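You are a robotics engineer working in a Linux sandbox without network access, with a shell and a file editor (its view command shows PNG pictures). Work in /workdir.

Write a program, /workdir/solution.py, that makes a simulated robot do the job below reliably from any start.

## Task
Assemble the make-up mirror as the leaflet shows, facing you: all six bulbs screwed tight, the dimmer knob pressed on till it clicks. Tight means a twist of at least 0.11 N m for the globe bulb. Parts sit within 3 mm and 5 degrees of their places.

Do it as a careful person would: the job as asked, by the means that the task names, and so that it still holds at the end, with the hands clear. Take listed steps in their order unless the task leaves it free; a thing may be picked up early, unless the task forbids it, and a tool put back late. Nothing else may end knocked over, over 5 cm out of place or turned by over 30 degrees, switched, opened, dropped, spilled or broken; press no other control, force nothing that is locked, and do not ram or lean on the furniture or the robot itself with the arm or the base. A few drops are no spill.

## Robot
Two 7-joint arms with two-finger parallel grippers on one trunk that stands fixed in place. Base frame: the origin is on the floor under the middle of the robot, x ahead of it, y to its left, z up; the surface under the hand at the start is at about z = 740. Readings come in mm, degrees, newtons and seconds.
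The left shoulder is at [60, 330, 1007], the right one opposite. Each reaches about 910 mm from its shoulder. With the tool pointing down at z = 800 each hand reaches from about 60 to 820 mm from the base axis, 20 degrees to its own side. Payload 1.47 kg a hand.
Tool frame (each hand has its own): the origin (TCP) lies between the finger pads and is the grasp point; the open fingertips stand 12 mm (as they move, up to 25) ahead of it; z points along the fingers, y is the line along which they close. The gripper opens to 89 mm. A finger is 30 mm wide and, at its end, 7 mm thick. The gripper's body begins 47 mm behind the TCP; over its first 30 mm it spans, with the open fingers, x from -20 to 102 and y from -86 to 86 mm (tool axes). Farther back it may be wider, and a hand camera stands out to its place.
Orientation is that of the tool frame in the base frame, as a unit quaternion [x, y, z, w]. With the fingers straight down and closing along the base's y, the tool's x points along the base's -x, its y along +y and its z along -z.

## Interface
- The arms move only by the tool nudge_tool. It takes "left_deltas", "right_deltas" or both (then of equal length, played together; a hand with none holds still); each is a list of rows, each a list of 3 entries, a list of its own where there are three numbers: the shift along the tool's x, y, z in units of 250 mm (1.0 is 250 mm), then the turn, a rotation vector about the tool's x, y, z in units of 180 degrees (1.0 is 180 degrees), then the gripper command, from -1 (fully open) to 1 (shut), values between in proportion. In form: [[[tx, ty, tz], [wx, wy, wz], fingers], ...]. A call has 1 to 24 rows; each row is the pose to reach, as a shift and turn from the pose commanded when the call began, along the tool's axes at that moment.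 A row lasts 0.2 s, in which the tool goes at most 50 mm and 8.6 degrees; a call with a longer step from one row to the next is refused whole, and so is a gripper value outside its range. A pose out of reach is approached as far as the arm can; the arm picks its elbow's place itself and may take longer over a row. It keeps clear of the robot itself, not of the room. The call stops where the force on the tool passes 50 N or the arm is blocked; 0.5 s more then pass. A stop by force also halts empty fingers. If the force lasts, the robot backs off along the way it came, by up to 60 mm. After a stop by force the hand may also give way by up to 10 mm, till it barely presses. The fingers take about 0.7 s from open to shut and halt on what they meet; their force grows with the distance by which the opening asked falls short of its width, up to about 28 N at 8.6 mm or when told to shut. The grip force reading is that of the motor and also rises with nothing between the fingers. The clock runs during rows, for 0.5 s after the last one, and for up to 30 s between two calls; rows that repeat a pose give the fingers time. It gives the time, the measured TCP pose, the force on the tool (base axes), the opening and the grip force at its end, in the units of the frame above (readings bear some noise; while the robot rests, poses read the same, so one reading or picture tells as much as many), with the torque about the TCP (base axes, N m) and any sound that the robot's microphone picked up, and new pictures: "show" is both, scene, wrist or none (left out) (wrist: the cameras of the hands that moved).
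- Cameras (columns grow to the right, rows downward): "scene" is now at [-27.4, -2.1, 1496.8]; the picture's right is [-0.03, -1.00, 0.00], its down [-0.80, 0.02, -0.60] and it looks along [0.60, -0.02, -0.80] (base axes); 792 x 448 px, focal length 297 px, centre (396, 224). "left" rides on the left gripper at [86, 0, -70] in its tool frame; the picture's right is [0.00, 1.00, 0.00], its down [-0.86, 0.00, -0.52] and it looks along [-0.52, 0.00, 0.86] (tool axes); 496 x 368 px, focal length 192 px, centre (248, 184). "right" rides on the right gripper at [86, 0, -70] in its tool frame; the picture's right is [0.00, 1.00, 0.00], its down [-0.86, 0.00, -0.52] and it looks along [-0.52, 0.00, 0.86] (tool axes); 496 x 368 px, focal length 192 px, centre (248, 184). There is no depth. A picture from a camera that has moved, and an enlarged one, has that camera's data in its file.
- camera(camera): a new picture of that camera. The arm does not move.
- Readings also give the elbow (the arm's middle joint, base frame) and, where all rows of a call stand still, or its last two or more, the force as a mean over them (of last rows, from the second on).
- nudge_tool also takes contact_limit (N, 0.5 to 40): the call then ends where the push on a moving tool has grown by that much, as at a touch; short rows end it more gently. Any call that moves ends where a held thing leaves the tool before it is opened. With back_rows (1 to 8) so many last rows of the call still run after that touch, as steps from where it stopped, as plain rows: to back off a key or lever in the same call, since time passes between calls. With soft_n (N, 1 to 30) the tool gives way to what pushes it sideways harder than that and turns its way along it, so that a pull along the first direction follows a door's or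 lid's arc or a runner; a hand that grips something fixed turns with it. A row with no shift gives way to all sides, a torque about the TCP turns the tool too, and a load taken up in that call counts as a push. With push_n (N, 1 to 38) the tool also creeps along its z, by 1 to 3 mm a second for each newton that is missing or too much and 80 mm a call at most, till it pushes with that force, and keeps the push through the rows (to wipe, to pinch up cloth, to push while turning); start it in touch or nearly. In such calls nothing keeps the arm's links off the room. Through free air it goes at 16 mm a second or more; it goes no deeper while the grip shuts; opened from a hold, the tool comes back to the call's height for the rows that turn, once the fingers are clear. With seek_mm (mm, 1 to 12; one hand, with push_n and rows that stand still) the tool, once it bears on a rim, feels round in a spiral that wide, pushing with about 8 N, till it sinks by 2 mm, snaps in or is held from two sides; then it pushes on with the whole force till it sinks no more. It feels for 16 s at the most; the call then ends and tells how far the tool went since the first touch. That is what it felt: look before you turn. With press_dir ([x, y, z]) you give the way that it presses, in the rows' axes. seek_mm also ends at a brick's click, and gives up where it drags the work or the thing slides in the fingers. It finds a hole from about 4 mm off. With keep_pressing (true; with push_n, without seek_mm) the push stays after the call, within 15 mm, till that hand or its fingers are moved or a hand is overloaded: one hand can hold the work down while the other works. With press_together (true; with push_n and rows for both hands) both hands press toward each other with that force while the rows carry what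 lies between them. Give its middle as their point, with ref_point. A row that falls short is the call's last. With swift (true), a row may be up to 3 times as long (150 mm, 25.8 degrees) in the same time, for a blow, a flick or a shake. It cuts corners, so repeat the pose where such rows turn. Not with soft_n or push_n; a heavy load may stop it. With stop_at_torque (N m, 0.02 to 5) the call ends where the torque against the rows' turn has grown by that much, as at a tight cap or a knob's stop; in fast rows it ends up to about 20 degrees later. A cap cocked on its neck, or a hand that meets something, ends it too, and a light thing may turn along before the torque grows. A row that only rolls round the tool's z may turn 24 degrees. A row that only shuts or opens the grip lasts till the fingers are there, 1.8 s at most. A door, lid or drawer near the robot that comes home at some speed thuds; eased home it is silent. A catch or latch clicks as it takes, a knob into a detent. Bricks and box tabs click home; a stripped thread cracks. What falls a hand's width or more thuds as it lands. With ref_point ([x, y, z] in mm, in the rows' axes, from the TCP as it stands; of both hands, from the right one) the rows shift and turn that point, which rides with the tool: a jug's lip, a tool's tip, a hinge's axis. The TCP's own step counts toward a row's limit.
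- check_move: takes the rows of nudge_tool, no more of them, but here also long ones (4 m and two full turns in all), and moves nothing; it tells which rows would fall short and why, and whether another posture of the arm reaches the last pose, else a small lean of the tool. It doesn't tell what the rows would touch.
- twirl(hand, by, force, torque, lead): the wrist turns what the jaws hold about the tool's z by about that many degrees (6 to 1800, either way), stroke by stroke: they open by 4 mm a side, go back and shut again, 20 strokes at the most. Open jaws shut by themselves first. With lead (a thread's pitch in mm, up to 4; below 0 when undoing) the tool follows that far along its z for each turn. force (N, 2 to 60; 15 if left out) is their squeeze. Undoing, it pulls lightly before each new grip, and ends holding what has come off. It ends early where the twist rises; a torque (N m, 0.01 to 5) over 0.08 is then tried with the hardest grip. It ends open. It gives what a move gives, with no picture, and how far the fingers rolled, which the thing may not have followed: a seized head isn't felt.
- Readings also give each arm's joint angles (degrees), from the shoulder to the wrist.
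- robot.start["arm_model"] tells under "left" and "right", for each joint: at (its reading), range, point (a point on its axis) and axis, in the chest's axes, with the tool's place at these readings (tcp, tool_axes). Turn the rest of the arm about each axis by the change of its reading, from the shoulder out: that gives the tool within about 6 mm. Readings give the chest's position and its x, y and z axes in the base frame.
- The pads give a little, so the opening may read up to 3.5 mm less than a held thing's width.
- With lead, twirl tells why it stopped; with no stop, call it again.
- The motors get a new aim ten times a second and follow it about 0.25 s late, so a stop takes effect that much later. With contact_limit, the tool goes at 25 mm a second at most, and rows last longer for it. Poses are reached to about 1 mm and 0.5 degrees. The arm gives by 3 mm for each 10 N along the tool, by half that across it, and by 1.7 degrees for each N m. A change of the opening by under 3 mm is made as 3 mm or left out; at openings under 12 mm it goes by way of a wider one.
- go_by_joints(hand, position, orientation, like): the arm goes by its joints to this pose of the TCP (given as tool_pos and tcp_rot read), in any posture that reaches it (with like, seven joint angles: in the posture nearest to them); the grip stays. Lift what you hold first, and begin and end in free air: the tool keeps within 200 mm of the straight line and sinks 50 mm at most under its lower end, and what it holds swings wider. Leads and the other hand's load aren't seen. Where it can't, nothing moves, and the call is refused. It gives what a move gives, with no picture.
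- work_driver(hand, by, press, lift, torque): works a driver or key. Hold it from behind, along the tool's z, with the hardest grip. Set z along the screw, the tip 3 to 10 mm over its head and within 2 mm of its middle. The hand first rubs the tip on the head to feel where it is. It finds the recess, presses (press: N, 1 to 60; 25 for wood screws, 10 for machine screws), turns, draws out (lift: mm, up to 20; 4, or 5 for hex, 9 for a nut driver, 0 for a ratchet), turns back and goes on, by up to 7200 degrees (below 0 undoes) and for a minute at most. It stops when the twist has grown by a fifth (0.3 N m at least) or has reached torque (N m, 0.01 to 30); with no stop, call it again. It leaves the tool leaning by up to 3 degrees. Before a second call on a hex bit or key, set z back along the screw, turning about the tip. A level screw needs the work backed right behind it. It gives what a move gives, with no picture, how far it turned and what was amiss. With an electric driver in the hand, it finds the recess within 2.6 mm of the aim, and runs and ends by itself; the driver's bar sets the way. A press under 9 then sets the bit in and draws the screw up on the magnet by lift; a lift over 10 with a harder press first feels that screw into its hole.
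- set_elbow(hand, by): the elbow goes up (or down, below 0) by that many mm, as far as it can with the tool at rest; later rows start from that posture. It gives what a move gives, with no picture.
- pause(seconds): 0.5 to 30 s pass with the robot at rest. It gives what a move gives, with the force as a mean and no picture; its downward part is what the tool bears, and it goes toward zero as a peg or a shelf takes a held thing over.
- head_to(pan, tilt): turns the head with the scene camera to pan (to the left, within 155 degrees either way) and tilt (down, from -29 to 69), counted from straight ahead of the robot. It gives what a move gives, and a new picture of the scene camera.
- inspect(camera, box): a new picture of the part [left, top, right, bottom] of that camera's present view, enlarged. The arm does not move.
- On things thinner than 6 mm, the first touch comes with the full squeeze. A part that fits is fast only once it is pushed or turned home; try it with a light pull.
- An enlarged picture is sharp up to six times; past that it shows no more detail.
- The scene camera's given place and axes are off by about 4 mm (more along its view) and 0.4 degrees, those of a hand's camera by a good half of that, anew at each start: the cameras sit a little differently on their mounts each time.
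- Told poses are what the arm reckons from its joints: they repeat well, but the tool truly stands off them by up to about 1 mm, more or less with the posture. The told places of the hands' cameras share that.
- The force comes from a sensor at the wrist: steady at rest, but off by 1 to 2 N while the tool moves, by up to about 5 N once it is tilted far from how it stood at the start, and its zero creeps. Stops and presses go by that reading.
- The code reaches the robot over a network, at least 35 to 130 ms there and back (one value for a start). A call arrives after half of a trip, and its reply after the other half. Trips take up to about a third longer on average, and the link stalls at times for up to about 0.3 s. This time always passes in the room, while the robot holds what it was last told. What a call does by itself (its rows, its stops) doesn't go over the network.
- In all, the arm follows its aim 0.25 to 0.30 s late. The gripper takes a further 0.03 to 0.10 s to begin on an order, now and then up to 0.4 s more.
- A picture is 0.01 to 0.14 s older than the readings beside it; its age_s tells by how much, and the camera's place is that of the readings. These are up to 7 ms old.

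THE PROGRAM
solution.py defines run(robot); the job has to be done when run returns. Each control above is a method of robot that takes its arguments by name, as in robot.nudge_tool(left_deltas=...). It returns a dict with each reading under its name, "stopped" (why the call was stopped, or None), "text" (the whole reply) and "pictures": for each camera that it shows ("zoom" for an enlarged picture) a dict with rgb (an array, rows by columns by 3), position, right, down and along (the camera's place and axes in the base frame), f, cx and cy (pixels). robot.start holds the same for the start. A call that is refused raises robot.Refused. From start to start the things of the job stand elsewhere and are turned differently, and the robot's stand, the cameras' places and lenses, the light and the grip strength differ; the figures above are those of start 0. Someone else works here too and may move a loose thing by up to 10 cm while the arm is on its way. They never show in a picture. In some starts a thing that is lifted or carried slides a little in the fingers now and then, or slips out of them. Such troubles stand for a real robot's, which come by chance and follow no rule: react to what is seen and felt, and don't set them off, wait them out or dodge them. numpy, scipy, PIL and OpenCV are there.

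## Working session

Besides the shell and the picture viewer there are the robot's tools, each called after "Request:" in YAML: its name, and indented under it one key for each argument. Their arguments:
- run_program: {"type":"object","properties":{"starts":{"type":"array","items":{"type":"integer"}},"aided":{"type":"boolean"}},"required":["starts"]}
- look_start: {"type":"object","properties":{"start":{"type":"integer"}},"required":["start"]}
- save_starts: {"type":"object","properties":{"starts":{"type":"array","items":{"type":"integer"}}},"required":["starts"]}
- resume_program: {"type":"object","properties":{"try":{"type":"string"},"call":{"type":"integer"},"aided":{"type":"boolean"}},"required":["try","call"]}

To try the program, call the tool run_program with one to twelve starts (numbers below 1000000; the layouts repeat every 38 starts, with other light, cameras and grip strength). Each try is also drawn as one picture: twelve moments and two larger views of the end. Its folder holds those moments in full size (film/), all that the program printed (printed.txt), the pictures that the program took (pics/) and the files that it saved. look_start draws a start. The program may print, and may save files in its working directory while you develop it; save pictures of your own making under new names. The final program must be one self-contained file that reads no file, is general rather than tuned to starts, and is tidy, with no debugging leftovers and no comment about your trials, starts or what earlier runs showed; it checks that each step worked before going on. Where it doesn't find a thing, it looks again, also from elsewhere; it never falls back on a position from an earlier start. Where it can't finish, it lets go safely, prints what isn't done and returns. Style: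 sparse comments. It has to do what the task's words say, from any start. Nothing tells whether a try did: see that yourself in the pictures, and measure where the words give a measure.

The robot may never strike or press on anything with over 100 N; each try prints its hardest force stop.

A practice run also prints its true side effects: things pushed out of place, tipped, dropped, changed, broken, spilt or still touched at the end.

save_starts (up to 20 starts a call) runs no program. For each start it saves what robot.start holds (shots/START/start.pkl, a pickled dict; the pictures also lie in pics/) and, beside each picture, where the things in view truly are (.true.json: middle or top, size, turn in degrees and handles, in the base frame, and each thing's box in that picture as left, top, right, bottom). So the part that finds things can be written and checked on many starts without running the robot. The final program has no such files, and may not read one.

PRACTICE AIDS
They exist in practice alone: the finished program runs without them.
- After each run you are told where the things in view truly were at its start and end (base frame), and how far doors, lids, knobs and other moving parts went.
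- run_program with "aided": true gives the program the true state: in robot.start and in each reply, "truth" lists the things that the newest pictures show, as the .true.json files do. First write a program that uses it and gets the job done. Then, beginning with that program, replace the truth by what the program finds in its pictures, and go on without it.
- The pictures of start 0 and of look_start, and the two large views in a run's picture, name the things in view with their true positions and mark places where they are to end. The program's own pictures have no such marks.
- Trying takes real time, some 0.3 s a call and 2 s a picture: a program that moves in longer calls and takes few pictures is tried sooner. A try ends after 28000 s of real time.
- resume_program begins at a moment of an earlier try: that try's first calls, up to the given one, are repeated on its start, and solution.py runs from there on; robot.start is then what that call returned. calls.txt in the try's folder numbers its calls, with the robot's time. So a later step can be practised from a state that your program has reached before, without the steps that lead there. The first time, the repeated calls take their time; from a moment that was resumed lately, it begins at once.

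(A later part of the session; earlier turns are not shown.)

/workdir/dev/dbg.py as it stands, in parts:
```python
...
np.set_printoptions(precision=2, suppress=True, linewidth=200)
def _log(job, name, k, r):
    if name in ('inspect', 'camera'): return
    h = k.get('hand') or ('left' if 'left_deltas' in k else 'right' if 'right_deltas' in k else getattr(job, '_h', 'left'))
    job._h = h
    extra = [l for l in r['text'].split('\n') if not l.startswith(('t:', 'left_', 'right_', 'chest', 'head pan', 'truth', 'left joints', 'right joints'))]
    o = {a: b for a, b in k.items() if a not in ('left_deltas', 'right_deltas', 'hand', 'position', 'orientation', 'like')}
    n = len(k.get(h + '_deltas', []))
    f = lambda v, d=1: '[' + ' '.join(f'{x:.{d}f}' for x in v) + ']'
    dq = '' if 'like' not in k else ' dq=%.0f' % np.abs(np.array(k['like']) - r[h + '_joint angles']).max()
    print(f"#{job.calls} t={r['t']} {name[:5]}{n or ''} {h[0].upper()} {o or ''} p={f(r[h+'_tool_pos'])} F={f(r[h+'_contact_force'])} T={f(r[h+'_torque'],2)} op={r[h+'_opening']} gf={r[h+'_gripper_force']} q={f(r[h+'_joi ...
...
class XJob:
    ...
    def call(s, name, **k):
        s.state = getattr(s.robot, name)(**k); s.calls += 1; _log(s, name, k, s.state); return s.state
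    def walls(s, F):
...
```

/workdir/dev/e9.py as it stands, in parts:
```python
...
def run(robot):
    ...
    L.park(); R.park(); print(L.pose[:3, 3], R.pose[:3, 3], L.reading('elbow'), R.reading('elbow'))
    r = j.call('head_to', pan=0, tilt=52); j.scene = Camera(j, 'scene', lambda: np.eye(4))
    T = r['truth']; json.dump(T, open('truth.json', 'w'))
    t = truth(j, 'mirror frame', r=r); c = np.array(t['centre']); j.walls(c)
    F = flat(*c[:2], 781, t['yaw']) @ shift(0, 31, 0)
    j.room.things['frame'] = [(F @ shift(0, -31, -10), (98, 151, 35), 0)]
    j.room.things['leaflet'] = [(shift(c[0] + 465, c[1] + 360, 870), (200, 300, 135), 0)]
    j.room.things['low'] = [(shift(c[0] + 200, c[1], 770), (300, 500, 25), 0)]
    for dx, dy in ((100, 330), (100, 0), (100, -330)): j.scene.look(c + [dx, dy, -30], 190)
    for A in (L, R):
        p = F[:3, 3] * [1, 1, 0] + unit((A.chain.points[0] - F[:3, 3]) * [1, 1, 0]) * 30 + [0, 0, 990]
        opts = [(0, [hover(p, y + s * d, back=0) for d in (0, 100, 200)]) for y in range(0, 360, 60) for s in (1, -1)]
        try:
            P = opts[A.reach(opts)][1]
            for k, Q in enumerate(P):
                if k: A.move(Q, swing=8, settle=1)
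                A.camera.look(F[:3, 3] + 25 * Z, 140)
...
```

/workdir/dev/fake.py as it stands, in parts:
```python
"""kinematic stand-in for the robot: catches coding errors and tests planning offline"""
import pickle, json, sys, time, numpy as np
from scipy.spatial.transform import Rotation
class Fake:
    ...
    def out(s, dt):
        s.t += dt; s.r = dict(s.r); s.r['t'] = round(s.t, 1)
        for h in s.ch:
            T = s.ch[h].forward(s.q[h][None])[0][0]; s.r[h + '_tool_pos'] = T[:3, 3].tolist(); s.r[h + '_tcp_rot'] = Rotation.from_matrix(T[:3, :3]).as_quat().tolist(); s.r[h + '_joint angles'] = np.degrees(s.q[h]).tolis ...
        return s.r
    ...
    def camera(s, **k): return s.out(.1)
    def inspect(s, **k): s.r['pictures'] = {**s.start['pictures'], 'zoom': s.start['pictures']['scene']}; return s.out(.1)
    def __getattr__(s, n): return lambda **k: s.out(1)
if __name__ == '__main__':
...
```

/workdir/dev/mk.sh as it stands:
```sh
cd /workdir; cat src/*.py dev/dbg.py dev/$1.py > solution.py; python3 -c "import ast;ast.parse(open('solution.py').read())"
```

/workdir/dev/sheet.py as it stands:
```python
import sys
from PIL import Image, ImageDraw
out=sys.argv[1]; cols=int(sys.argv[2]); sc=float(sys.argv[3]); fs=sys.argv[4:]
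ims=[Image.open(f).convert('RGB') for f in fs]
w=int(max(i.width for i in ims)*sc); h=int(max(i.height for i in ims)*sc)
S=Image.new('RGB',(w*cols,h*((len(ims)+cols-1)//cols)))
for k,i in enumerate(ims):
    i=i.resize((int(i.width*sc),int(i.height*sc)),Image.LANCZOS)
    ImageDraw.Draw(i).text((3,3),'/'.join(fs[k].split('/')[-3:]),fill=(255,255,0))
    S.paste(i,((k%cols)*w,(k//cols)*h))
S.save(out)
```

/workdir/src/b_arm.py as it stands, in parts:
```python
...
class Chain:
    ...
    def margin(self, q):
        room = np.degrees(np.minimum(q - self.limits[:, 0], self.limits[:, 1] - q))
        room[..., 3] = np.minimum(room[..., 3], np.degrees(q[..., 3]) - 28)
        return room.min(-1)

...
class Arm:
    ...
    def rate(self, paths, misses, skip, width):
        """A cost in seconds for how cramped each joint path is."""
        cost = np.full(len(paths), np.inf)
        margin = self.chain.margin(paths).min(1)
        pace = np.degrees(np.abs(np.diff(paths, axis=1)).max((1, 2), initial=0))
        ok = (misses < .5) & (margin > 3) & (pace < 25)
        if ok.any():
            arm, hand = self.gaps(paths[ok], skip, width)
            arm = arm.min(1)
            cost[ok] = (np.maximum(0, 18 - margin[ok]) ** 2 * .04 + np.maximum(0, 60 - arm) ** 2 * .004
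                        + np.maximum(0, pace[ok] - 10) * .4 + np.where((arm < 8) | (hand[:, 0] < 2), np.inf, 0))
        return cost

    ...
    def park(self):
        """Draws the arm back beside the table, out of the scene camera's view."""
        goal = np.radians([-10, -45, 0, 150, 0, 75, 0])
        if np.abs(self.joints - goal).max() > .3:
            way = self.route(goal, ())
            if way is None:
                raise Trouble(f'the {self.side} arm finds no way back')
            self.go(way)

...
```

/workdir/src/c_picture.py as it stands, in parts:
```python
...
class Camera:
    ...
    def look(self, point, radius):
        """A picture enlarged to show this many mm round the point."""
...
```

```bash
cd /workdir && python3 - <<'E'
s=open('src/b_arm.py').read()
s=s.replace("""            cost[ok] = (np.maximum(0, 18 - margin[ok]) ** 2 * .04 + np.maximum(0, 60 - arm) ** 2 * .004
                        + np.maximum(0, pace[ok] - 10) * .4 + np.where((arm < 8) | (hand[:, 0] < 2), np.inf, 0))
""","""            flipped = np.maximum(0, np.abs(paths[ok, -1, 4]) - 1.7) + np.maximum(0, .3 - paths[ok, -1, 5])
            cost[ok] = (np.maximum(0, 18 - margin[ok]) ** 2 * .04 + np.maximum(0, 60 - arm) ** 2 * .004
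                        + np.maximum(0, pace[ok] - 10) * .4 + 2.5 * flipped
                        + np.where((arm < 8) | (hand[:, 0] < 2), np.inf, 0))
""")
open('src/b_arm.py','w').write(s)
s=open('dev/dbg.py').read()
s=s.replace("def _log(job","""import builtins as _b, os as _os
_LOG = None if _os.environ.get('FAKE') else open('log.txt', 'w')
def print(*a, **k):
    _b.print(*a, **k, file=_LOG, flush=True)
def _log(job""")
open('dev/dbg.py','w').write(s)
s=open('dev/fake.py').read()
s=s.replace("import pickle,","import os; os.environ['FAKE'] = '1'; os.environ['OMP_NUM_THREADS'] = '1'\nimport pickle,")
open('dev/fake.py','w').write(s)
E
sh dev/mk.sh e9; cd /tmp; python3 /workdir/dev/fake.py 0 | tail -12 | cut -c1-200
```

```text
#32 t=43.2 go_by R  p=[565.0 -215.0 857.0] F=[0.0 0.0 0.0] T=[0.00 0.00 0.00] op=88.8 gf=0.0 q=[-4 17 18 115 -7 49 -117] dq=0 
PIC 33 dimmer knob [565.0, -215.0, 757.0]
#34 t=45.5 nudge8 R  p=[625.0 -223.3 854.6] F=[0.0 0.0 0.0] T=[0.00 0.00 0.00] op=88.8 gf=0.0 q=[-13 28 18 103 22 51 -101] 
PIC 35 globe bulb [625.0, -181.0, 764.0]
#36 t=47.0 nudge4 R  p=[554.0 -143.3 846.6] F=[0.0 0.0 0.0] T=[0.00 0.00 0.00] op=88.8 gf=0.0 q=[-8 19 22 119 27 41 -97] 
PIC 37 globe bulb [554.0, -101.0, 756.0]
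#38 t=49.3 nudge8 R  p=[386.0 -377.0 856.0] F=[0.0 0.0 0.0] T=[0.00 0.00 0.00] op=88.8 gf=0.0 q=[-20 -17 12 154 5 43 -57] 
PIC 39 globe bulb [386.0, -377.0, 756.0]
#40 t=51.4 nudge7 R  p=[555.0 -235.0 920.0] F=[0.0 0.0 0.0] T=[0.00 0.00 0.00] op=88.8 gf=0.0 q=[-16 10 28 114 -6 57 15] 
PIC 41 black bulb board [555.0, -235.0, 750.0]
#42 t=53.6 go_by R  p=[313.0 -374.6 990.5] F=[0.0 0.0 0.0] T=[0.00 0.00 0.00] op=88.8 gf=0.0 q=[-10 -45 0 150 0 75 0] dq=0 
cpu 5.71202278137207
```

Request:
run_program:
  starts: [1,2,3,4,6,11,13,14,16,18]
  aided: true

```text
start 1: the program crashed; ended at 9 s after 7 calls; force stops 0; side effects: none; picture: runs/009_start1/film.png
truly, at the start (base frame, mm): mirror foot middle [663.0, -140.0, 767.0], turned -100.0 degrees; mirror frame middle [418.0, -119.0, 789.0], turned 6.0 degrees; ring dish middle [587.0, 183.0, 761.0], turned -92.0 degrees; dimmer knob middle [463.0, -446.0, 757.0], turned -100.0 degrees; globe bulb middle [481.0, 162.0, 764.0], turned 23.0 degrees; globe bulb middle [596.0, 86.0, 769.0], turned 93.0 degrees; globe bulb middle [665.0, 191.0, 764.0], turned -71.0 degrees; globe bulb middle [413.0, -366.0, 761.0], turned 119.0 degrees; globe bulb middle [492.0, -366.0, 767.0], turned 146.0 degrees; globe bulb middle [622.0, -347.0, 764.0], turned 70.0 degrees; grey bulb board middle [556.0, 155.0, 750.0], turned -92.0 degrees; frame rest middle [418.0, -123.0, 756.0], turned -84.0 degrees; black bulb board middle [531.0, -401.0, 750.0], turned -95.0 degrees
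truly, at the end (base frame, mm): mirror foot middle [663.0, -140.0, 767.0], turned -100.0 degrees; mirror frame middle [418.0, -119.0, 789.0], turned 6.0 degrees; ring dish middle [587.0, 183.0, 761.0], turned -92.0 degrees; dimmer knob middle [463.0, -446.0, 757.0], turned -100.0 degrees; globe bulb middle [481.0, 162.0, 764.0], turned 23.0 degrees; globe bulb middle [596.0, 86.0, 769.0], turned 93.0 degrees; globe bulb middle [665.0, 191.0, 764.0], turned -71.0 degrees; globe bulb middle [413.0, -366.0, 761.0], turned 119.0 degrees; globe bulb middle [492.0, -366.0, 767.0], turned 146.0 degrees; globe bulb middle [622.0, -347.0, 764.0], turned 70.0 degrees; black bulb board middle [531.0, -401.0, 750.0], turned -95.0 degrees; frame rest middle [418.0, -123.0, 756.0], turned -84.0 degrees; grey bulb board middle [556.0, 155.0, 750.0], turned -92.0 degrees
Traceback (most recent call last):
  File "solution.py", line 515, in run
    P = opts[A.reach(opts)][1]
             ~~~~~~~^^^^^^
  File "solution.py", line 394, in reach
    _, index, way = plan or self.plan(options, skip, width)
                            ~~~~~~~~~^^^^^^^^^^^^^^^^^^^^^^
  File "solution.py", line 379, in plan
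    q, cost = self.postures(poses, skip, width, count)
              ~~~~~~~~~~~~~^^^^^^^^^^^^^^^^^^^^^^^^^^^
  File "solution.py", line 324, in postures
    seeds[:count // 4] = self.joints + rng.normal(0, .3, (count // 4, 7))
                         ^^^^^^^^^^^
  File "solution.py", line 242, in joints
    return np.radians(self.reading('joint angles'))
                      ~~~~~~~~~~~~^^^^^^^^^^^^^^^^
  File "solution.py", line 234, in reading
    return np.array(self.job.state[f'{self.side}_{name}'], float)
                    ~~~~~~~~~~~~~~^^^^^^^^^^^^^^^^^^^^^^^
KeyError: 'left_joint angles'

start 2: the program crashed; ended at 8 s after 6 calls; force stops 0; side effects: none; picture: runs/009_start2/film.png
truly, at the start (base frame, mm): mirror foot middle [641.0, -9.0, 767.0], turned 14.0 degrees; mirror frame middle [368.0, 46.0, 789.0], turned 5.0 degrees; ring dish middle [535.0, 335.0, 761.0], turned -90.0 degrees; dimmer knob middle [538.0, -272.0, 757.0], turned -145.0 degrees; globe bulb middle [465.0, 342.0, 764.0], turned 78.0 degrees; globe bulb middle [559.0, 470.0, 759.0], turned -52.0 degrees; globe bulb middle [583.0, 318.0, 764.0], turned 148.0 degrees; globe bulb middle [434.0, -280.0, 765.0], turned -130.0 degrees; globe bulb middle [492.0, -192.0, 778.0], turned -88.0 degrees; globe bulb middle [587.0, -205.0, 764.0], turned 102.0 degrees; frame rest middle [369.0, 42.0, 756.0], turned -85.0 degrees; black bulb board middle [508.0, -221.0, 750.0], turned -88.0 degrees; grey bulb board middle [505.0, 305.0, 750.0], turned -90.0 degrees
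truly, at the end (base frame, mm): mirror foot middle [641.0, -9.0, 767.0], turned 14.0 degrees; mirror frame middle [368.0, 46.0, 789.0], turned 5.0 degrees; ring dish middle [535.0, 335.0, 761.0], turned -90.0 degrees; dimmer knob middle [538.0, -272.0, 757.0], turned -145.0 degrees; globe bulb middle [465.0, 342.0, 764.0], turned 78.0 degrees; globe bulb middle [559.0, 470.0, 759.0], turned -52.0 degrees; globe bulb middle [583.0, 318.0, 764.0], turned 148.0 degrees; globe bulb middle [434.0, -280.0, 765.0], turned -130.0 degrees; globe bulb middle [492.0, -192.0, 778.0], turned -88.0 degrees; globe bulb middle [587.0, -205.0, 764.0], turned 102.0 degrees; grey bulb board middle [505.0, 305.0, 750.0], turned -90.0 degrees; black bulb board middle [508.0, -221.0, 750.0], turned -88.0 degrees; frame rest middle [369.0, 42.0, 756.0], turned -85.0 degrees; pyjama shorts middle [656.0, -466.0, 774.0], its own corners (two of the hem, then the upper outer ends) [[666.0, -421.0, 741.0], [537.0, -430.0, 741.0], [538.0, -534.0, 745.0], [686.0, -560.0, 742.0]], the middle of its top edge [580.0, -487.0, 741.0], 18% lying open
Traceback (most recent call last):
  File "solution.py", line 515, in run
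    P = opts[A.reach(opts)][1]
             ~~~~~~~^^^^^^
  File "solution.py", line 394, in reach
    _, index, way = plan or self.plan(options, skip, width)
                            ~~~~~~~~~^^^^^^^^^^^^^^^^^^^^^^
  File "solution.py", line 379, in plan
    q, cost = self.postures(poses, skip, width, count)
              ~~~~~~~~~~~~~^^^^^^^^^^^^^^^^^^^^^^^^^^^
  File "solution.py", line 324, in postures
    seeds[:count // 4] = self.joints + rng.normal(0, .3, (count // 4, 7))
                         ^^^^^^^^^^^
  File "solution.py", line 242, in joints
    return np.radians(self.reading('joint angles'))
                      ~~~~~~~~~~~~^^^^^^^^^^^^^^^^
  File "solution.py", line 234, in reading
    return np.array(self.job.state[f'{self.side}_{name}'], float)
                    ~~~~~~~~~~~~~~^^^^^^^^^^^^^^^^^^^^^^^
KeyError: 'left_joint angles'

start 3: the program crashed; ended at 10 s after 7 calls; force stops 0; side effects: none; picture: runs/009_start3/film.png
truly, at the start (base frame, mm): mirror foot middle [629.0, -211.0, 767.0], turned -16.0 degrees; mirror frame middle [385.0, -102.0, 789.0], turned -2.0 degrees; ring dish middle [535.0, 185.0, 761.0], turned -90.0 degrees; dimmer knob middle [574.0, -406.0, 757.0], turned 44.0 degrees; globe bulb middle [430.0, 125.0, 778.0], turned -90.0 degrees; globe bulb middle [446.0, 207.0, 764.0], turned 32.0 degrees; globe bulb middle [499.0, 30.0, 756.0], turned -8.0 degrees; globe bulb middle [420.0, -338.0, 764.0], turned -51.0 degrees; globe bulb middle [542.0, -319.0, 768.0], turned 87.0 degrees; globe bulb middle [337.0, -334.0, 756.0], turned 49.0 degrees; grey bulb board middle [505.0, 155.0, 750.0], turned -90.0 degrees; frame rest middle [385.0, -106.0, 756.0], turned -92.0 degrees; bulb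 mirror leaflet middle [828.0, 185.0, 873.0], turned -75.0 degrees; black bulb board middle [506.0, -386.0, 750.0], turned -84.0 degrees
truly, at the end (base frame, mm): mirror foot middle [629.0, -211.0, 767.0], turned -16.0 degrees; mirror frame middle [385.0, -102.0, 789.0], turned -2.0 degrees; ring dish middle [535.0, 185.0, 761.0], turned -90.0 degrees; dimmer knob middle [574.0, -406.0, 757.0], turned 44.0 degrees; globe bulb middle [430.0, 125.0, 778.0], turned -90.0 degrees; globe bulb middle [446.0, 207.0, 764.0], turned 32.0 degrees; globe bulb middle [499.0, 30.0, 756.0], turned -8.0 degrees; globe bulb middle [420.0, -338.0, 764.0], turned -51.0 degrees; globe bulb middle [542.0, -319.0, 768.0], turned 87.0 degrees; globe bulb middle [337.0, -334.0, 756.0], turned 49.0 degrees; black bulb board middle [506.0, -386.0, 750.0], turned -84.0 degrees; frame rest middle [385.0, -106.0, 756.0], turned -92.0 degrees; grey bulb board middle [505.0, 155.0, 750.0], turned -90.0 degrees
Traceback (most recent call last):
  File "solution.py", line 515, in run
    P = opts[A.reach(opts)][1]
             ~~~~~~~^^^^^^
  File "solution.py", line 394, in reach
    _, index, way = plan or self.plan(options, skip, width)
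                            ~~~~~~~~~^^^^^^^^^^^^^^^^^^^^^^
  File "solution.py", line 379, in plan
    q, cost = self.postures(poses, skip, width, count)
              ~~~~~~~~~~~~~^^^^^^^^^^^^^^^^^^^^^^^^^^^
  File "solution.py", line 324, in postures
    seeds[:count // 4] = self.joints + rng.normal(0, .3, (count // 4, 7))
                         ^^^^^^^^^^^
  File "solution.py", line 242, in joints
    return np.radians(self.reading('joint angles'))
                      ~~~~~~~~~~~~^^^^^^^^^^^^^^^^
  File "solution.py", line 234, in reading
    return np.array(self.job.state[f'{self.side}_{name}'], float)
                    ~~~~~~~~~~~~~~^^^^^^^^^^^^^^^^^^^^^^^
KeyError: 'left_joint angles'

start 4: the program crashed; ended at 10 s after 7 calls; force stops 0; side effects: none; picture: runs/009_start4/film.png
truly, at the start (base frame, mm): mirror foot middle [700.0, -37.0, 767.0], turned -88.0 degrees; mirror frame middle [495.0, 39.0, 789.0], turned 0.0 degrees; ring dish middle [561.0, 352.0, 761.0], turned -58.0 degrees; dimmer knob middle [491.0, -307.0, 757.0], turned -144.0 degrees; globe bulb middle [403.0, 212.0, 756.0], turned 54.0 degrees; globe bulb middle [756.0, 205.0, 756.0], turned 25.0 degrees; globe bulb middle [656.0, 373.0, 764.0], turned 32.0 degrees; globe bulb middle [550.0, -183.0, 769.0], turned -127.0 degrees; globe bulb middle [567.0, -278.0, 764.0], turned 83.0 degrees; globe bulb middle [664.0, -267.0, 764.0], turned 84.0 degrees; black bulb board middle [582.0, -248.0, 750.0], turned -88.0 degrees; frame rest middle [495.0, 35.0, 756.0], turned -90.0 degrees; grey bulb board middle [605.0, 305.0, 750.0], turned -90.0 degrees
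truly, at the end (base frame, mm): mirror foot middle [700.0, -37.0, 767.0], turned -88.0 degrees; mirror frame middle [495.0, 39.0, 789.0], turned 0.0 degrees; ring dish middle [561.0, 352.0, 761.0], turned -58.0 degrees; dimmer knob middle [491.0, -307.0, 757.0], turned -144.0 degrees; globe bulb middle [403.0, 212.0, 756.0], turned 54.0 degrees; globe bulb middle [756.0, 205.0, 756.0], turned 25.0 degrees; globe bulb middle [656.0, 373.0, 764.0], turned 32.0 degrees; globe bulb middle [550.0, -183.0, 769.0], turned -127.0 degrees; globe bulb middle [567.0, -278.0, 764.0], turned 83.0 degrees; globe bulb middle [664.0, -267.0, 764.0], turned 84.0 degrees; black bulb board middle [582.0, -248.0, 750.0], turned -88.0 degrees; grey bulb board middle [605.0, 305.0, 750.0], turned -90.0 degrees; frame rest middle [495.0, 35.0, 756.0], turned -90.0 degrees
Traceback (most recent call last):
  File "solution.py", line 515, in run
    P = opts[A.reach(opts)][1]
             ~~~~~~~^^^^^^
  File "solution.py", line 394, in reach
    _, index, way = plan or self.plan(options, skip, width)
                            ~~~~~~~~~^^^^^^^^^^^^^^^^^^^^^^
  File "solution.py", line 379, in plan
    q, cost = self.postures(poses, skip, width, count)
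              ~~~~~~~~~~~~~^^^^^^^^^^^^^^^^^^^^^^^^^^^
  File "solution.py", line 324, in postures
    seeds[:count // 4] = self.joints + rng.normal(0, .3, (count // 4, 7))
                         ^^^^^^^^^^^
  File "solution.py", line 242, in joints
    return np.radians(self.reading('joint angles'))
                      ~~~~~~~~~~~~^^^^^^^^^^^^^^^^
  File "solution.py", line 234, in reading
    return np.array(self.job.state[f'{self.side}_{name}'], float)
                    ~~~~~~~~~~~~~~^^^^^^^^^^^^^^^^^^^^^^^
KeyError: 'left_joint angles'

start 6: the program crashed; ended at 9 s after 6 calls; force stops 0; side effects: none; picture: runs/009_start6/film.png
truly, at the start (base frame, mm): mirror foot middle [575.0, 88.0, 767.0], turned 145.0 degrees; mirror frame middle [339.0, 95.0, 789.0], turned -3.0 degrees; ring dish middle [382.0, 394.0, 761.0], turned 175.0 degrees; dimmer knob middle [439.0, -187.0, 757.0], turned 27.0 degrees; globe bulb middle [531.0, 313.0, 768.0], turned 58.0 degrees; globe bulb middle [414.0, 299.0, 764.0], turned -169.0 degrees; globe bulb middle [513.0, 360.0, 764.0], turned -76.0 degrees; globe bulb middle [510.0, -264.0, 764.0], turned -56.0 degrees; globe bulb middle [418.0, -221.0, 764.0], turned 60.0 degrees; globe bulb middle [524.0, -183.0, 764.0], turned -5.0 degrees; grey bulb board middle [455.0, 355.0, 750.0], turned -90.0 degrees; bulb mirror leaflet middle [710.0, 449.0, 873.0], turned -88.0 degrees; black bulb board middle [445.0, -188.0, 750.0], turned -93.0 degrees; frame rest middle [338.0, 91.0, 756.0], turned -93.0 degrees
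truly, at the end (base frame, mm): mirror foot middle [575.0, 88.0, 767.0], turned 145.0 degrees; mirror frame middle [339.0, 95.0, 789.0], turned -3.0 degrees; ring dish middle [382.0, 394.0, 761.0], turned 175.0 degrees; dimmer knob middle [439.0, -187.0, 757.0], turned 27.0 degrees; globe bulb middle [531.0, 313.0, 768.0], turned 58.0 degrees; globe bulb middle [414.0, 299.0, 764.0], turned -169.0 degrees; globe bulb middle [513.0, 360.0, 764.0], turned -76.0 degrees; globe bulb middle [510.0, -264.0, 764.0], turned -56.0 degrees; globe bulb middle [418.0, -221.0, 764.0], turned 60.0 degrees; globe bulb middle [524.0, -183.0, 764.0], turned -5.0 degrees; grey bulb board middle [455.0, 355.0, 750.0], turned -90.0 degrees; black bulb board middle [445.0, -188.0, 750.0], turned -93.0 degrees; pyjama shorts middle [606.0, -416.0, 774.0], its own corners (two of the hem, then the upper outer ends) [[616.0, -371.0, 741.0], [487.0, -380.0, 741.0], [488.0, -484.0, 745.0], [636.0, -510.0, 742.0]], the middle of its top edge [530.0, -437.0, 741.0], 18% lying open; frame rest middle [338.0, 91.0, 756.0], turned -93.0 degrees; bulb mirror leaflet middle [710.0, 449.0, 873.0], turned -88.0 degrees
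Traceback (most recent call last):
  File "solution.py", line 515, in run
    P = opts[A.reach(opts)][1]
             ~~~~~~~^^^^^^
  File "solution.py", line 394, in reach
    _, index, way = plan or self.plan(options, skip, width)
                            ~~~~~~~~~^^^^^^^^^^^^^^^^^^^^^^
  File "solution.py", line 379, in plan
    q, cost = self.postures(poses, skip, width, count)
              ~~~~~~~~~~~~~^^^^^^^^^^^^^^^^^^^^^^^^^^^
  File "solution.py", line 324, in postures
    seeds[:count // 4] = self.joints + rng.normal(0, .3, (count // 4, 7))
                         ^^^^^^^^^^^
  File "solution.py", line 242, in joints
    return np.radians(self.reading('joint angles'))
                      ~~~~~~~~~~~~^^^^^^^^^^^^^^^^
  File "solution.py", line 234, in reading
    return np.array(self.job.state[f'{self.side}_{name}'], float)
                    ~~~~~~~~~~~~~~^^^^^^^^^^^^^^^^^^^^^^^
KeyError: 'left_joint angles'

start 11: the program crashed; ended at 8 s after 6 calls; force stops 0; side effects: none; picture: runs/009_start11/film.png
truly, at the start (base frame, mm): mirror foot middle [778.0, -124.0, 767.0], turned 3.0 degrees; mirror frame middle [553.0, -131.0, 789.0], turned 1.0 degrees; ring dish middle [673.0, 203.0, 761.0], turned -161.0 degrees; dimmer knob middle [663.0, -442.0, 757.0], turned 86.0 degrees; globe bulb middle [604.0, 89.0, 765.0], turned 50.0 degrees; globe bulb middle [686.0, 92.0, 767.0], turned -42.0 degrees; globe bulb middle [586.0, 181.0, 764.0], turned 45.0 degrees; globe bulb middle [751.0, -458.0, 764.0], turned 33.0 degrees; globe bulb middle [610.0, -422.0, 764.0], turned 22.0 degrees; globe bulb middle [667.0, -250.0, 756.0], turned -46.0 degrees; right wardrobe door middle [643.0, 992.0, 1129.0], slid to 0.0 (shut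 0.0, open 735.0)
truly, at the end (base frame, mm): mirror foot middle [778.0, -124.0, 767.0], turned 3.0 degrees; mirror frame middle [553.0, -131.0, 789.0], turned 1.0 degrees; ring dish middle [673.0, 203.0, 761.0], turned -161.0 degrees; dimmer knob middle [663.0, -442.0, 757.0], turned 86.0 degrees; globe bulb middle [604.0, 89.0, 765.0], turned 50.0 degrees; globe bulb middle [686.0, 92.0, 767.0], turned -42.0 degrees; globe bulb middle [586.0, 181.0, 764.0], turned 45.0 degrees; globe bulb middle [751.0, -458.0, 764.0], turned 33.0 degrees; globe bulb middle [610.0, -422.0, 764.0], turned 22.0 degrees; globe bulb middle [667.0, -250.0, 756.0], turned -46.0 degrees; black bulb board middle [650.0, -398.0, 750.0], turned -91.0 degrees; frame rest middle [553.0, -135.0, 756.0], turned -89.0 degrees
truly, parts that move: right wardrobe door slides from 0 (shut) to 735 (open) mm: 0 at the start, 0 to 0 on the way, 0 at the end
Traceback (most recent call last):
  File "solution.py", line 515, in run
    P = opts[A.reach(opts)][1]
             ~~~~~~~^^^^^^
  File "solution.py", line 394, in reach
    _, index, way = plan or self.plan(options, skip, width)
                            ~~~~~~~~~^^^^^^^^^^^^^^^^^^^^^^
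  File "solution.py", line 379, in plan
    q, cost = self.postures(poses, skip, width, count)
              ~~~~~~~~~~~~~^^^^^^^^^^^^^^^^^^^^^^^^^^^
  File "solution.py", line 324, in postures
    seeds[:count // 4] = self.joints + rng.normal(0, .3, (count // 4, 7))
                         ^^^^^^^^^^^
  File "solution.py", line 242, in joints
    return np.radians(self.reading('joint angles'))
                      ~~~~~~~~~~~~^^^^^^^^^^^^^^^^
  File "solution.py", line 234, in reading
    return np.array(self.job.state[f'{self.side}_{name}'], float)
                    ~~~~~~~~~~~~~~^^^^^^^^^^^^^^^^^^^^^^^
KeyError: 'left_joint angles'

start 13: the program crashed; ended at 10 s after 7 calls; force stops 0; side effects: none; picture: runs/009_start13/film.png
truly, at the start (base frame, mm): mirror foot middle [697.0, -100.0, 767.0], turned -8.0 degrees; mirror frame middle [437.0, -56.0, 789.0], turned -1.0 degrees; ring dish middle [604.0, 277.0, 763.0], turned 19.0 degrees; dimmer knob middle [463.0, -399.0, 757.0], turned 143.0 degrees; globe bulb middle [686.0, 274.0, 756.0], turned 26.0 degrees; globe bulb middle [522.0, 282.0, 764.0], turned -29.0 degrees; globe bulb middle [503.0, 185.0, 764.0], turned -94.0 degrees; globe bulb middle [455.0, -252.0, 759.0], turned 113.0 degrees; globe bulb middle [642.0, -369.0, 764.0], turned 21.0 degrees; globe bulb middle [560.0, -364.0, 764.0], turned 95.0 degrees; grey bulb board middle [547.0, 236.0, 750.0], turned -106.0 degrees; frame rest middle [437.0, -60.0, 756.0], turned -91.0 degrees; black bulb board middle [542.0, -333.0, 750.0], turned -83.0 degrees
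truly, at the end (base frame, mm): mirror foot middle [697.0, -100.0, 767.0], turned -8.0 degrees; mirror frame middle [437.0, -56.0, 789.0], turned -1.0 degrees; ring dish middle [604.0, 277.0, 763.0], turned 19.0 degrees; dimmer knob middle [463.0, -399.0, 757.0], turned 143.0 degrees; globe bulb middle [686.0, 274.0, 756.0], turned 26.0 degrees; globe bulb middle [522.0, 282.0, 764.0], turned -29.0 degrees; globe bulb middle [503.0, 185.0, 764.0], turned -94.0 degrees; globe bulb middle [455.0, -252.0, 759.0], turned 113.0 degrees; globe bulb middle [642.0, -369.0, 764.0], turned 21.0 degrees; globe bulb middle [560.0, -364.0, 764.0], turned 95.0 degrees; black bulb board middle [542.0, -333.0, 750.0], turned -83.0 degrees; grey bulb board middle [547.0, 236.0, 750.0], turned -106.0 degrees; frame rest middle [437.0, -60.0, 756.0], turned -91.0 degrees
Traceback (most recent call last):
  File "solution.py", line 515, in run
    P = opts[A.reach(opts)][1]
             ~~~~~~~^^^^^^
  File "solution.py", line 394, in reach
    _, index, way = plan or self.plan(options, skip, width)
                            ~~~~~~~~~^^^^^^^^^^^^^^^^^^^^^^
  File "solution.py", line 379, in plan
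    q, cost = self.postures(poses, skip, width, count)
              ~~~~~~~~~~~~~^^^^^^^^^^^^^^^^^^^^^^^^^^^
  File "solution.py", line 324, in postures
    seeds[:count // 4] = self.joints + rng.normal(0, .3, (count // 4, 7))
                         ^^^^^^^^^^^
  File "solution.py", line 242, in joints
    return np.radians(self.reading('joint angles'))
                      ~~~~~~~~~~~~^^^^^^^^^^^^^^^^
  File "solution.py", line 234, in reading
    return np.array(self.job.state[f'{self.side}_{name}'], float)
                    ~~~~~~~~~~~~~~^^^^^^^^^^^^^^^^^^^^^^^
KeyError: 'left_joint angles'

start 14: the program crashed; ended at 10 s after 7 calls; force stops 0; side effects: none; picture: runs/009_start14/film.png
truly, at the start (base frame, mm): mirror foot middle [692.0, -83.0, 767.0], turned -169.0 degrees; mirror frame middle [437.0, -79.0, 789.0], turned 1.0 degrees; ring dish middle [637.0, 256.0, 761.0], turned 91.0 degrees; dimmer knob middle [588.0, -393.0, 757.0], turned -60.0 degrees; globe bulb middle [383.0, 87.0, 756.0], turned 81.0 degrees; globe bulb middle [489.0, 253.0, 764.0], turned 58.0 degrees; globe bulb middle [661.0, 155.0, 764.0], turned -72.0 degrees; globe bulb middle [453.0, -303.0, 769.0], turned -78.0 degrees; globe bulb middle [430.0, -429.0, 766.0], turned -42.0 degrees; globe bulb middle [636.0, -295.0, 767.0], turned -27.0 degrees; grey bulb board middle [555.0, 205.0, 750.0], turned -90.0 degrees; frame rest middle [437.0, -83.0, 756.0], turned -89.0 degrees; black bulb board middle [555.0, -335.0, 750.0], turned -90.0 degrees
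truly, at the end (base frame, mm): mirror foot middle [692.0, -83.0, 767.0], turned -169.0 degrees; mirror frame middle [437.0, -79.0, 789.0], turned 1.0 degrees; ring dish middle [637.0, 256.0, 761.0], turned 91.0 degrees; dimmer knob middle [588.0, -393.0, 757.0], turned -60.0 degrees; globe bulb middle [383.0, 87.0, 756.0], turned 81.0 degrees; globe bulb middle [489.0, 253.0, 764.0], turned 58.0 degrees; globe bulb middle [661.0, 155.0, 764.0], turned -72.0 degrees; globe bulb middle [453.0, -303.0, 769.0], turned -78.0 degrees; globe bulb middle [430.0, -429.0, 766.0], turned -42.0 degrees; globe bulb middle [636.0, -295.0, 767.0], turned -27.0 degrees; black bulb board middle [555.0, -335.0, 750.0], turned -90.0 degrees; grey bulb board middle [555.0, 205.0, 750.0], turned -90.0 degrees; frame rest middle [437.0, -83.0, 756.0], turned -89.0 degrees
Traceback (most recent call last):
  File "solution.py", line 515, in run
    P = opts[A.reach(opts)][1]
             ~~~~~~~^^^^^^
  File "solution.py", line 394, in reach
    _, index, way = plan or self.plan(options, skip, width)
                            ~~~~~~~~~^^^^^^^^^^^^^^^^^^^^^^
  File "solution.py", line 379, in plan
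    q, cost = self.postures(poses, skip, width, count)
              ~~~~~~~~~~~~~^^^^^^^^^^^^^^^^^^^^^^^^^^^
  File "solution.py", line 324, in postures
    seeds[:count // 4] = self.joints + rng.normal(0, .3, (count // 4, 7))
                         ^^^^^^^^^^^
  File "solution.py", line 242, in joints
    return np.radians(self.reading('joint angles'))
                      ~~~~~~~~~~~~^^^^^^^^^^^^^^^^
  File "solution.py", line 234, in reading
    return np.array(self.job.state[f'{self.side}_{name}'], float)
                    ~~~~~~~~~~~~~~^^^^^^^^^^^^^^^^^^^^^^^
KeyError: 'left_joint angles'

start 16: the program crashed; ended at 10 s after 7 calls; force stops 0; side effects: none; picture: runs/009_start16/film.png
truly, at the start (base frame, mm): mirror foot middle [691.0, -126.0, 767.0], turned -7.0 degrees; mirror frame middle [406.0, -109.0, 789.0], turned 1.0 degrees; ring dish middle [565.0, 202.0, 761.0], turned 116.0 degrees; dimmer knob middle [569.0, -402.0, 757.0], turned 6.0 degrees; globe bulb middle [537.0, 100.0, 767.0], turned 93.0 degrees; globe bulb middle [414.0, 175.0, 756.0], turned -163.0 degrees; globe bulb middle [679.0, 64.0, 766.0], turned 134.0 degrees; globe bulb middle [480.0, -316.0, 764.0], turned 18.0 degrees; globe bulb middle [675.0, -363.0, 761.0], turned -55.0 degrees; globe bulb middle [637.0, -430.0, 765.0], turned 24.0 degrees; grey bulb board middle [555.0, 155.0, 750.0], turned -90.0 degrees; frame rest middle [406.0, -113.0, 756.0], turned -89.0 degrees; black bulb board middle [555.0, -385.0, 750.0], turned -90.0 degrees
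truly, at the end (base frame, mm): mirror foot middle [691.0, -126.0, 767.0], turned -7.0 degrees; mirror frame middle [406.0, -109.0, 789.0], turned 1.0 degrees; ring dish middle [565.0, 202.0, 761.0], turned 116.0 degrees; dimmer knob middle [569.0, -402.0, 757.0], turned 6.0 degrees; globe bulb middle [537.0, 100.0, 767.0], turned 93.0 degrees; globe bulb middle [414.0, 175.0, 756.0], turned -163.0 degrees; globe bulb middle [679.0, 64.0, 766.0], turned 134.0 degrees; globe bulb middle [480.0, -316.0, 764.0], turned 18.0 degrees; globe bulb middle [675.0, -363.0, 761.0], turned -55.0 degrees; globe bulb middle [637.0, -430.0, 765.0], turned 24.0 degrees; black bulb board middle [555.0, -385.0, 750.0], turned -90.0 degrees; frame rest middle [406.0, -113.0, 756.0], turned -89.0 degrees; grey bulb board middle [555.0, 155.0, 750.0], turned -90.0 degrees
Traceback (most recent call last):
  File "solution.py", line 515, in run
    P = opts[A.reach(opts)][1]
             ~~~~~~~^^^^^^
  File "solution.py", line 394, in reach
    _, index, way = plan or self.plan(options, skip, width)
                            ~~~~~~~~~^^^^^^^^^^^^^^^^^^^^^^
  File "solution.py", line 379, in plan
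    q, cost = self.postures(poses, skip, width, count)
              ~~~~~~~~~~~~~^^^^^^^^^^^^^^^^^^^^^^^^^^^
  File "solution.py", line 324, in postures
    seeds[:count // 4] = self.joints + rng.normal(0, .3, (count // 4, 7))
                         ^^^^^^^^^^^
  File "solution.py", line 242, in joints
    return np.radians(self.reading('joint angles'))
                      ~~~~~~~~~~~~^^^^^^^^^^^^^^^^
  File "solution.py", line 234, in reading
    return np.array(self.job.state[f'{self.side}_{name}'], float)
                    ~~~~~~~~~~~~~~^^^^^^^^^^^^^^^^^^^^^^^
KeyError: 'left_joint angles'

start 18: the program crashed; ended at 9 s after 6 calls; force stops 0; side effects: none; picture: runs/009_start18/film.png
truly, at the start (base frame, mm): mirror foot middle [633.0, 33.0, 767.0], turned -89.0 degrees; mirror frame middle [431.0, 28.0, 789.0], turned 5.0 degrees; ring dish middle [636.0, 353.0, 761.0], turned -20.0 degrees; dimmer knob middle [682.0, -252.0, 749.0], turned -62.0 degrees; globe bulb middle [493.0, 265.0, 764.0], turned 117.0 degrees; globe bulb middle [719.0, 223.0, 756.0], turned -50.0 degrees; globe bulb middle [607.0, 253.0, 764.0], turned 22.0 degrees; globe bulb middle [389.0, -180.0, 759.0], turned -55.0 degrees; globe bulb middle [733.0, -88.0, 756.0], turned -112.0 degrees; globe bulb middle [579.0, -268.0, 764.0], turned -172.0 degrees; grey bulb board middle [552.0, 311.0, 750.0], turned -93.0 degrees; frame rest middle [431.0, 24.0, 756.0], turned -85.0 degrees; black bulb board middle [555.0, -235.0, 750.0], turned -90.0 degrees
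truly, at the end (base frame, mm): mirror foot middle [633.0, 33.0, 767.0], turned -89.0 degrees; mirror frame middle [431.0, 28.0, 789.0], turned 5.0 degrees; ring dish middle [636.0, 353.0, 761.0], turned -20.0 degrees; dimmer knob middle [682.0, -252.0, 749.0], turned -62.0 degrees; globe bulb middle [493.0, 265.0, 764.0], turned 117.0 degrees; globe bulb middle [719.0, 223.0, 756.0], turned -50.0 degrees; globe bulb middle [607.0, 253.0, 764.0], turned 22.0 degrees; globe bulb middle [389.0, -180.0, 759.0], turned -55.0 degrees; globe bulb middle [733.0, -88.0, 756.0], turned -112.0 degrees; globe bulb middle [579.0, -268.0, 764.0], turned -172.0 degrees; grey bulb board middle [552.0, 311.0, 750.0], turned -93.0 degrees; black bulb board middle [555.0, -235.0, 750.0], turned -90.0 degrees; frame rest middle [431.0, 24.0, 756.0], turned -85.0 degrees
Traceback (most recent call last):
  File "solution.py", line 515, in run
    P = opts[A.reach(opts)][1]
             ~~~~~~~^^^^^^
  File "solution.py", line 394, in reach
    _, index, way = plan or self.plan(options, skip, width)
                            ~~~~~~~~~^^^^^^^^^^^^^^^^^^^^^^
  File "solution.py", line 379, in plan
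    q, cost = self.postures(poses, skip, width, count)
              ~~~~~~~~~~~~~^^^^^^^^^^^^^^^^^^^^^^^^^^^
  File "solution.py", line 324, in postures
    seeds[:count // 4] = self.joints + rng.normal(0, .3, (count // 4, 7))
                         ^^^^^^^^^^^
  File "solution.py", line 242, in joints
    return np.radians(self.reading('joint angles'))
                      ~~~~~~~~~~~~^^^^^^^^^^^^^^^^
  File "solution.py", line 234, in reading
    return np.array(self.job.state[f'{self.side}_{name}'], float)
                    ~~~~~~~~~~~~~~^^^^^^^^^^^^^^^^^^^^^^^
KeyError: 'left_joint angles'
```

```bash
cd /workdir; ls -la --time-style=full-iso runs/009*/log.txt; for d in runs/009*; do echo $d; tail -1 $d/log.txt | cut -c1-100; grep -E 'TROUB|stopped|refus' $d/log.txt | cut -c1-250; done
```

```text
-rw-r--r-- 1 agent agent 719 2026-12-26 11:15:26.205156158 +0000 runs/009_start1/log.txt
-rw-r--r-- 1 agent agent 590 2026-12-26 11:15:27.245650808 +0000 runs/009_start11/log.txt
-rw-r--r-- 1 agent agent 719 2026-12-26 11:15:57.717431492 +0000 runs/009_start13/log.txt
-rw-r--r-- 1 agent agent 721 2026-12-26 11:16:42.281456771 +0000 runs/009_start14/log.txt
-rw-r--r-- 1 agent agent 719 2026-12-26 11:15:22.850004100 +0000 runs/009_start16/log.txt
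-rw-r--r-- 1 agent agent 586 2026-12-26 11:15:24.664281762 +0000 runs/009_start18/log.txt
-rw-r--r-- 1 agent agent 588 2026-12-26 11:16:02.636573865 +0000 runs/009_start2/log.txt
-rw-r--r-- 1 agent agent 716 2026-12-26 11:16:08.639442021 +0000 runs/009_start3/log.txt
-rw-r--r-- 1 agent agent 721 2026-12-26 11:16:05.072683216 +0000 runs/009_start4/log.txt
-rw-r--r-- 1 agent agent 591 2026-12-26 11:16:37.657156158 +0000 runs/009_start6/log.txt
runs/009_start1
   TRUTH mirror frame {'centre': [418.0, -119.0, 789.0], 'yaw': 6.0, 'tilt': 0, 'foot_top_z': [772.0
runs/009_start11
   TRUTH mirror frame {'centre': [553.0, -131.0, 789.0], 'yaw': 1.0, 'tilt': 0, 'foot_top_z': [772.0
runs/009_start13
   TRUTH mirror frame {'centre': [437.0, -56.0, 789.0], 'yaw': -1.0, 'tilt': 0, 'foot_top_z': [772.0
runs/009_start14
   TRUTH mirror frame {'centre': [437.0, -79.0, 789.0], 'yaw': 1.0, 'tilt': 0, 'foot_top_z': [772.0,
runs/009_start16
   TRUTH mirror frame {'centre': [406.0, -109.0, 789.0], 'yaw': 1.0, 'tilt': 0, 'foot_top_z': [772.0
runs/009_start18
   TRUTH mirror frame {'centre': [431.0, 28.0, 789.0], 'yaw': 5.0, 'tilt': 0, 'foot_top_z': [772.0, 
runs/009_start2
   TRUTH mirror frame {'centre': [368.0, 46.0, 789.0], 'yaw': 5.0, 'tilt': 0, 'foot_top_z': [772.0, 
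runs/009_start3
   TRUTH mirror frame {'centre': [385.0, -102.0, 789.0], 'yaw': -2.0, 'tilt': 0, 'foot_top_z': [772.
runs/009_start4
   TRUTH mirror frame {'centre': [495.0, 39.0, 789.0], 'yaw': 0.0, 'tilt': 0, 'foot_top_z': [772.0, 
runs/009_start6
   TRUTH mirror frame {'centre': [339.0, 95.0, 789.0], 'yaw': -3.0, 'tilt': 0, 'foot_top_z': [772.0,
```

```bash
cd /workdir
sed -i 's/s.state = getattr(s.robot, name)(\*\*k);/s.state = {**s.state, **getattr(s.robot, name)(**k)};/' dev/dbg.py; sh dev/mk.sh e9; grep -n "s.state = " solution.py; cat runs/009_start1/log.txt; python3 dev/sheet.py v/a.png 3 0.65 runs/009_start{1,6,11,14}/pics/*zoom.png
```

```text
489:        s.state = {**s.state, **getattr(s.robot, name)(**k)}; s.calls += 1; _log(s, name, k, s.state); return s.state
#1 t=3.7 go_by L  p=[312.7 374.2 990.4] F=[0.1 -0.1 0.2] T=[0.01 0.01 0.00] op=88.8 gf=0.0 q=[-9 -45 -0 150 -0 75 0] dq=1 
#2 t=6.0 go_by R  p=[358.3 -169.3 908.8] F=[0.1 0.0 -0.1] T=[-0.02 0.01 -0.01] op=88.8 gf=0.1 q=[37 -8 -5 134 -7 71 -63] dq=0 
#3 t=8.2 go_by R  p=[313.0 -374.4 990.6] F=[0.1 -0.1 0.1] T=[0.00 0.01 0.01] op=88.8 gf=0.1 q=[-10 -45 -0 150 -0 75 -0] dq=0 
[312.7 374.8 990.4] [ 313.  -374.4  990.6] [-106.9  303.1 1251.8] [-109.  -302.1 1250.9]
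#4 t=9.3 head_ R {'pan': 0, 'tilt': 52} p=[313.1 -374.3 990.6] F=[-0.1 0.2 0.0] T=[-0.02 -0.02 0.01] op=88.8 gf=0.0 q=[-10 -45 -0 150 -0 75 0] 
   TRUTH mirror frame {'centre': [418.0, -119.0, 789.0], 'yaw': 6.0, 'tilt': 0, 'foot_top_z': [772.0, 806.0]}
```

View /workdir/v/a.png

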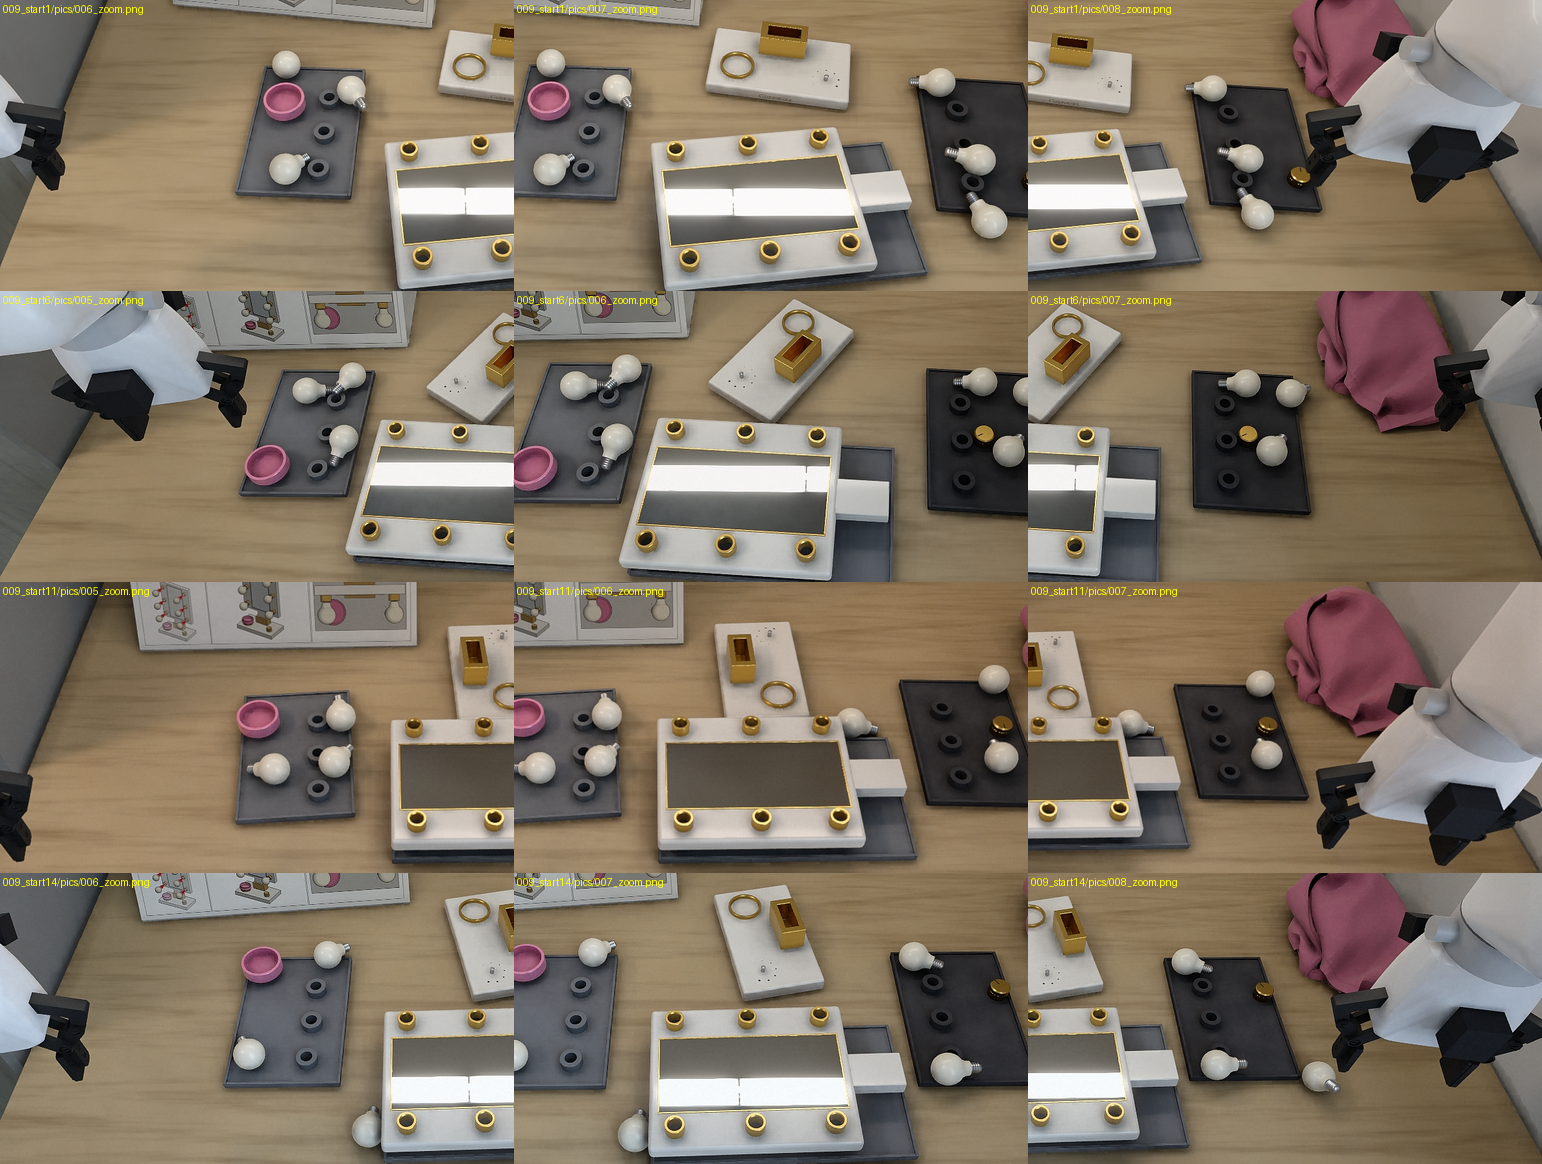

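```bash
cd /workdir && sed -i 's/\[-10, -45, 0, 150, 0, 75, 0\]/[-8, -42, 0, 130, 0, 92, 0]/' src/b_arm.py && python3 - <<'E'
s=open('/workdir/dev/e9.py').read()
s=s.replace("    for dx, dy in ((100, 330), (100, 0), (100, -330)): j.scene.look(c + [dx, dy, -30], 190)","    for dx, dy in ((200, 300), (200, -250), (-10, 250), (-10, -220)): j.scene.look(c + [dx, dy, -30], 160)")
open('/workdir/dev/e9.py','w').write(s)
s=open('/workdir/dev/fake.py').read()
s=s.replace("s.r['pictures'] = {**s.start['pictures'], 'zoom': s.start['pictures']['scene']}; return s.out(.1)","return {'pictures': {'zoom': s.start['pictures']['scene']}, 'text': '', 'stopped': None, 'truth': s.r['truth']}")
s=s.replace("    def __getattr__(s, n)","    def head_to(s, **k): return {**s.out(1), 'pictures': {'scene': s.start['pictures']['scene']}}\n    def __getattr__(s, n)")
open('/workdir/dev/fake.py','w').write(s)
E
sh dev/mk.sh e9; cd /tmp; python3 /workdir/dev/fake.py 0 | cut -c1-200 | head -4;  python3 /workdir/dev/fake.py 1 2 6 11 13 14 16 18 | grep -E 'TROUB|cpu|Err'
```

```text
#1 t=4.2 go_by L  p=[315.9 366.0 1102.3] F=[0.0 0.0 0.0] T=[0.00 0.00 0.00] op=88.8 gf=0.1 q=[-8 -42 0 130 0 92 0] dq=0 
#2 t=8.1 go_by R  p=[316.1 -366.0 1102.3] F=[0.0 0.0 0.0] T=[0.00 0.00 0.00] op=88.8 gf=0.0 q=[-8 -42 0 130 0 92 0] dq=0 
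[ 315.94  366.04 1102.3 ] [ 316.08 -365.96 1102.26] [  83.   433.1 1284.8] [  76.9 -344.9 1304.2]
#3 t=9.1 head_ R {'pan': 0, 'tilt': 52} p=[316.1 -366.0 1102.3] F=[0.0 0.0 0.0] T=[0.00 0.00 0.00] op=88.8 gf=0.0 q=[-8 -42 0 130 0 92 0] 
cpu 4.753400087356567
cpu 4.513916969299316
cpu 4.8282859325408936
cpu 4.154735088348389
cpu 4.794528007507324
cpu 5.147734880447388
TROUBLE the left arm finds no way there
cpu 5.435882329940796
TROUBLE the left arm finds no way there
cpu 5.749862432479858
```

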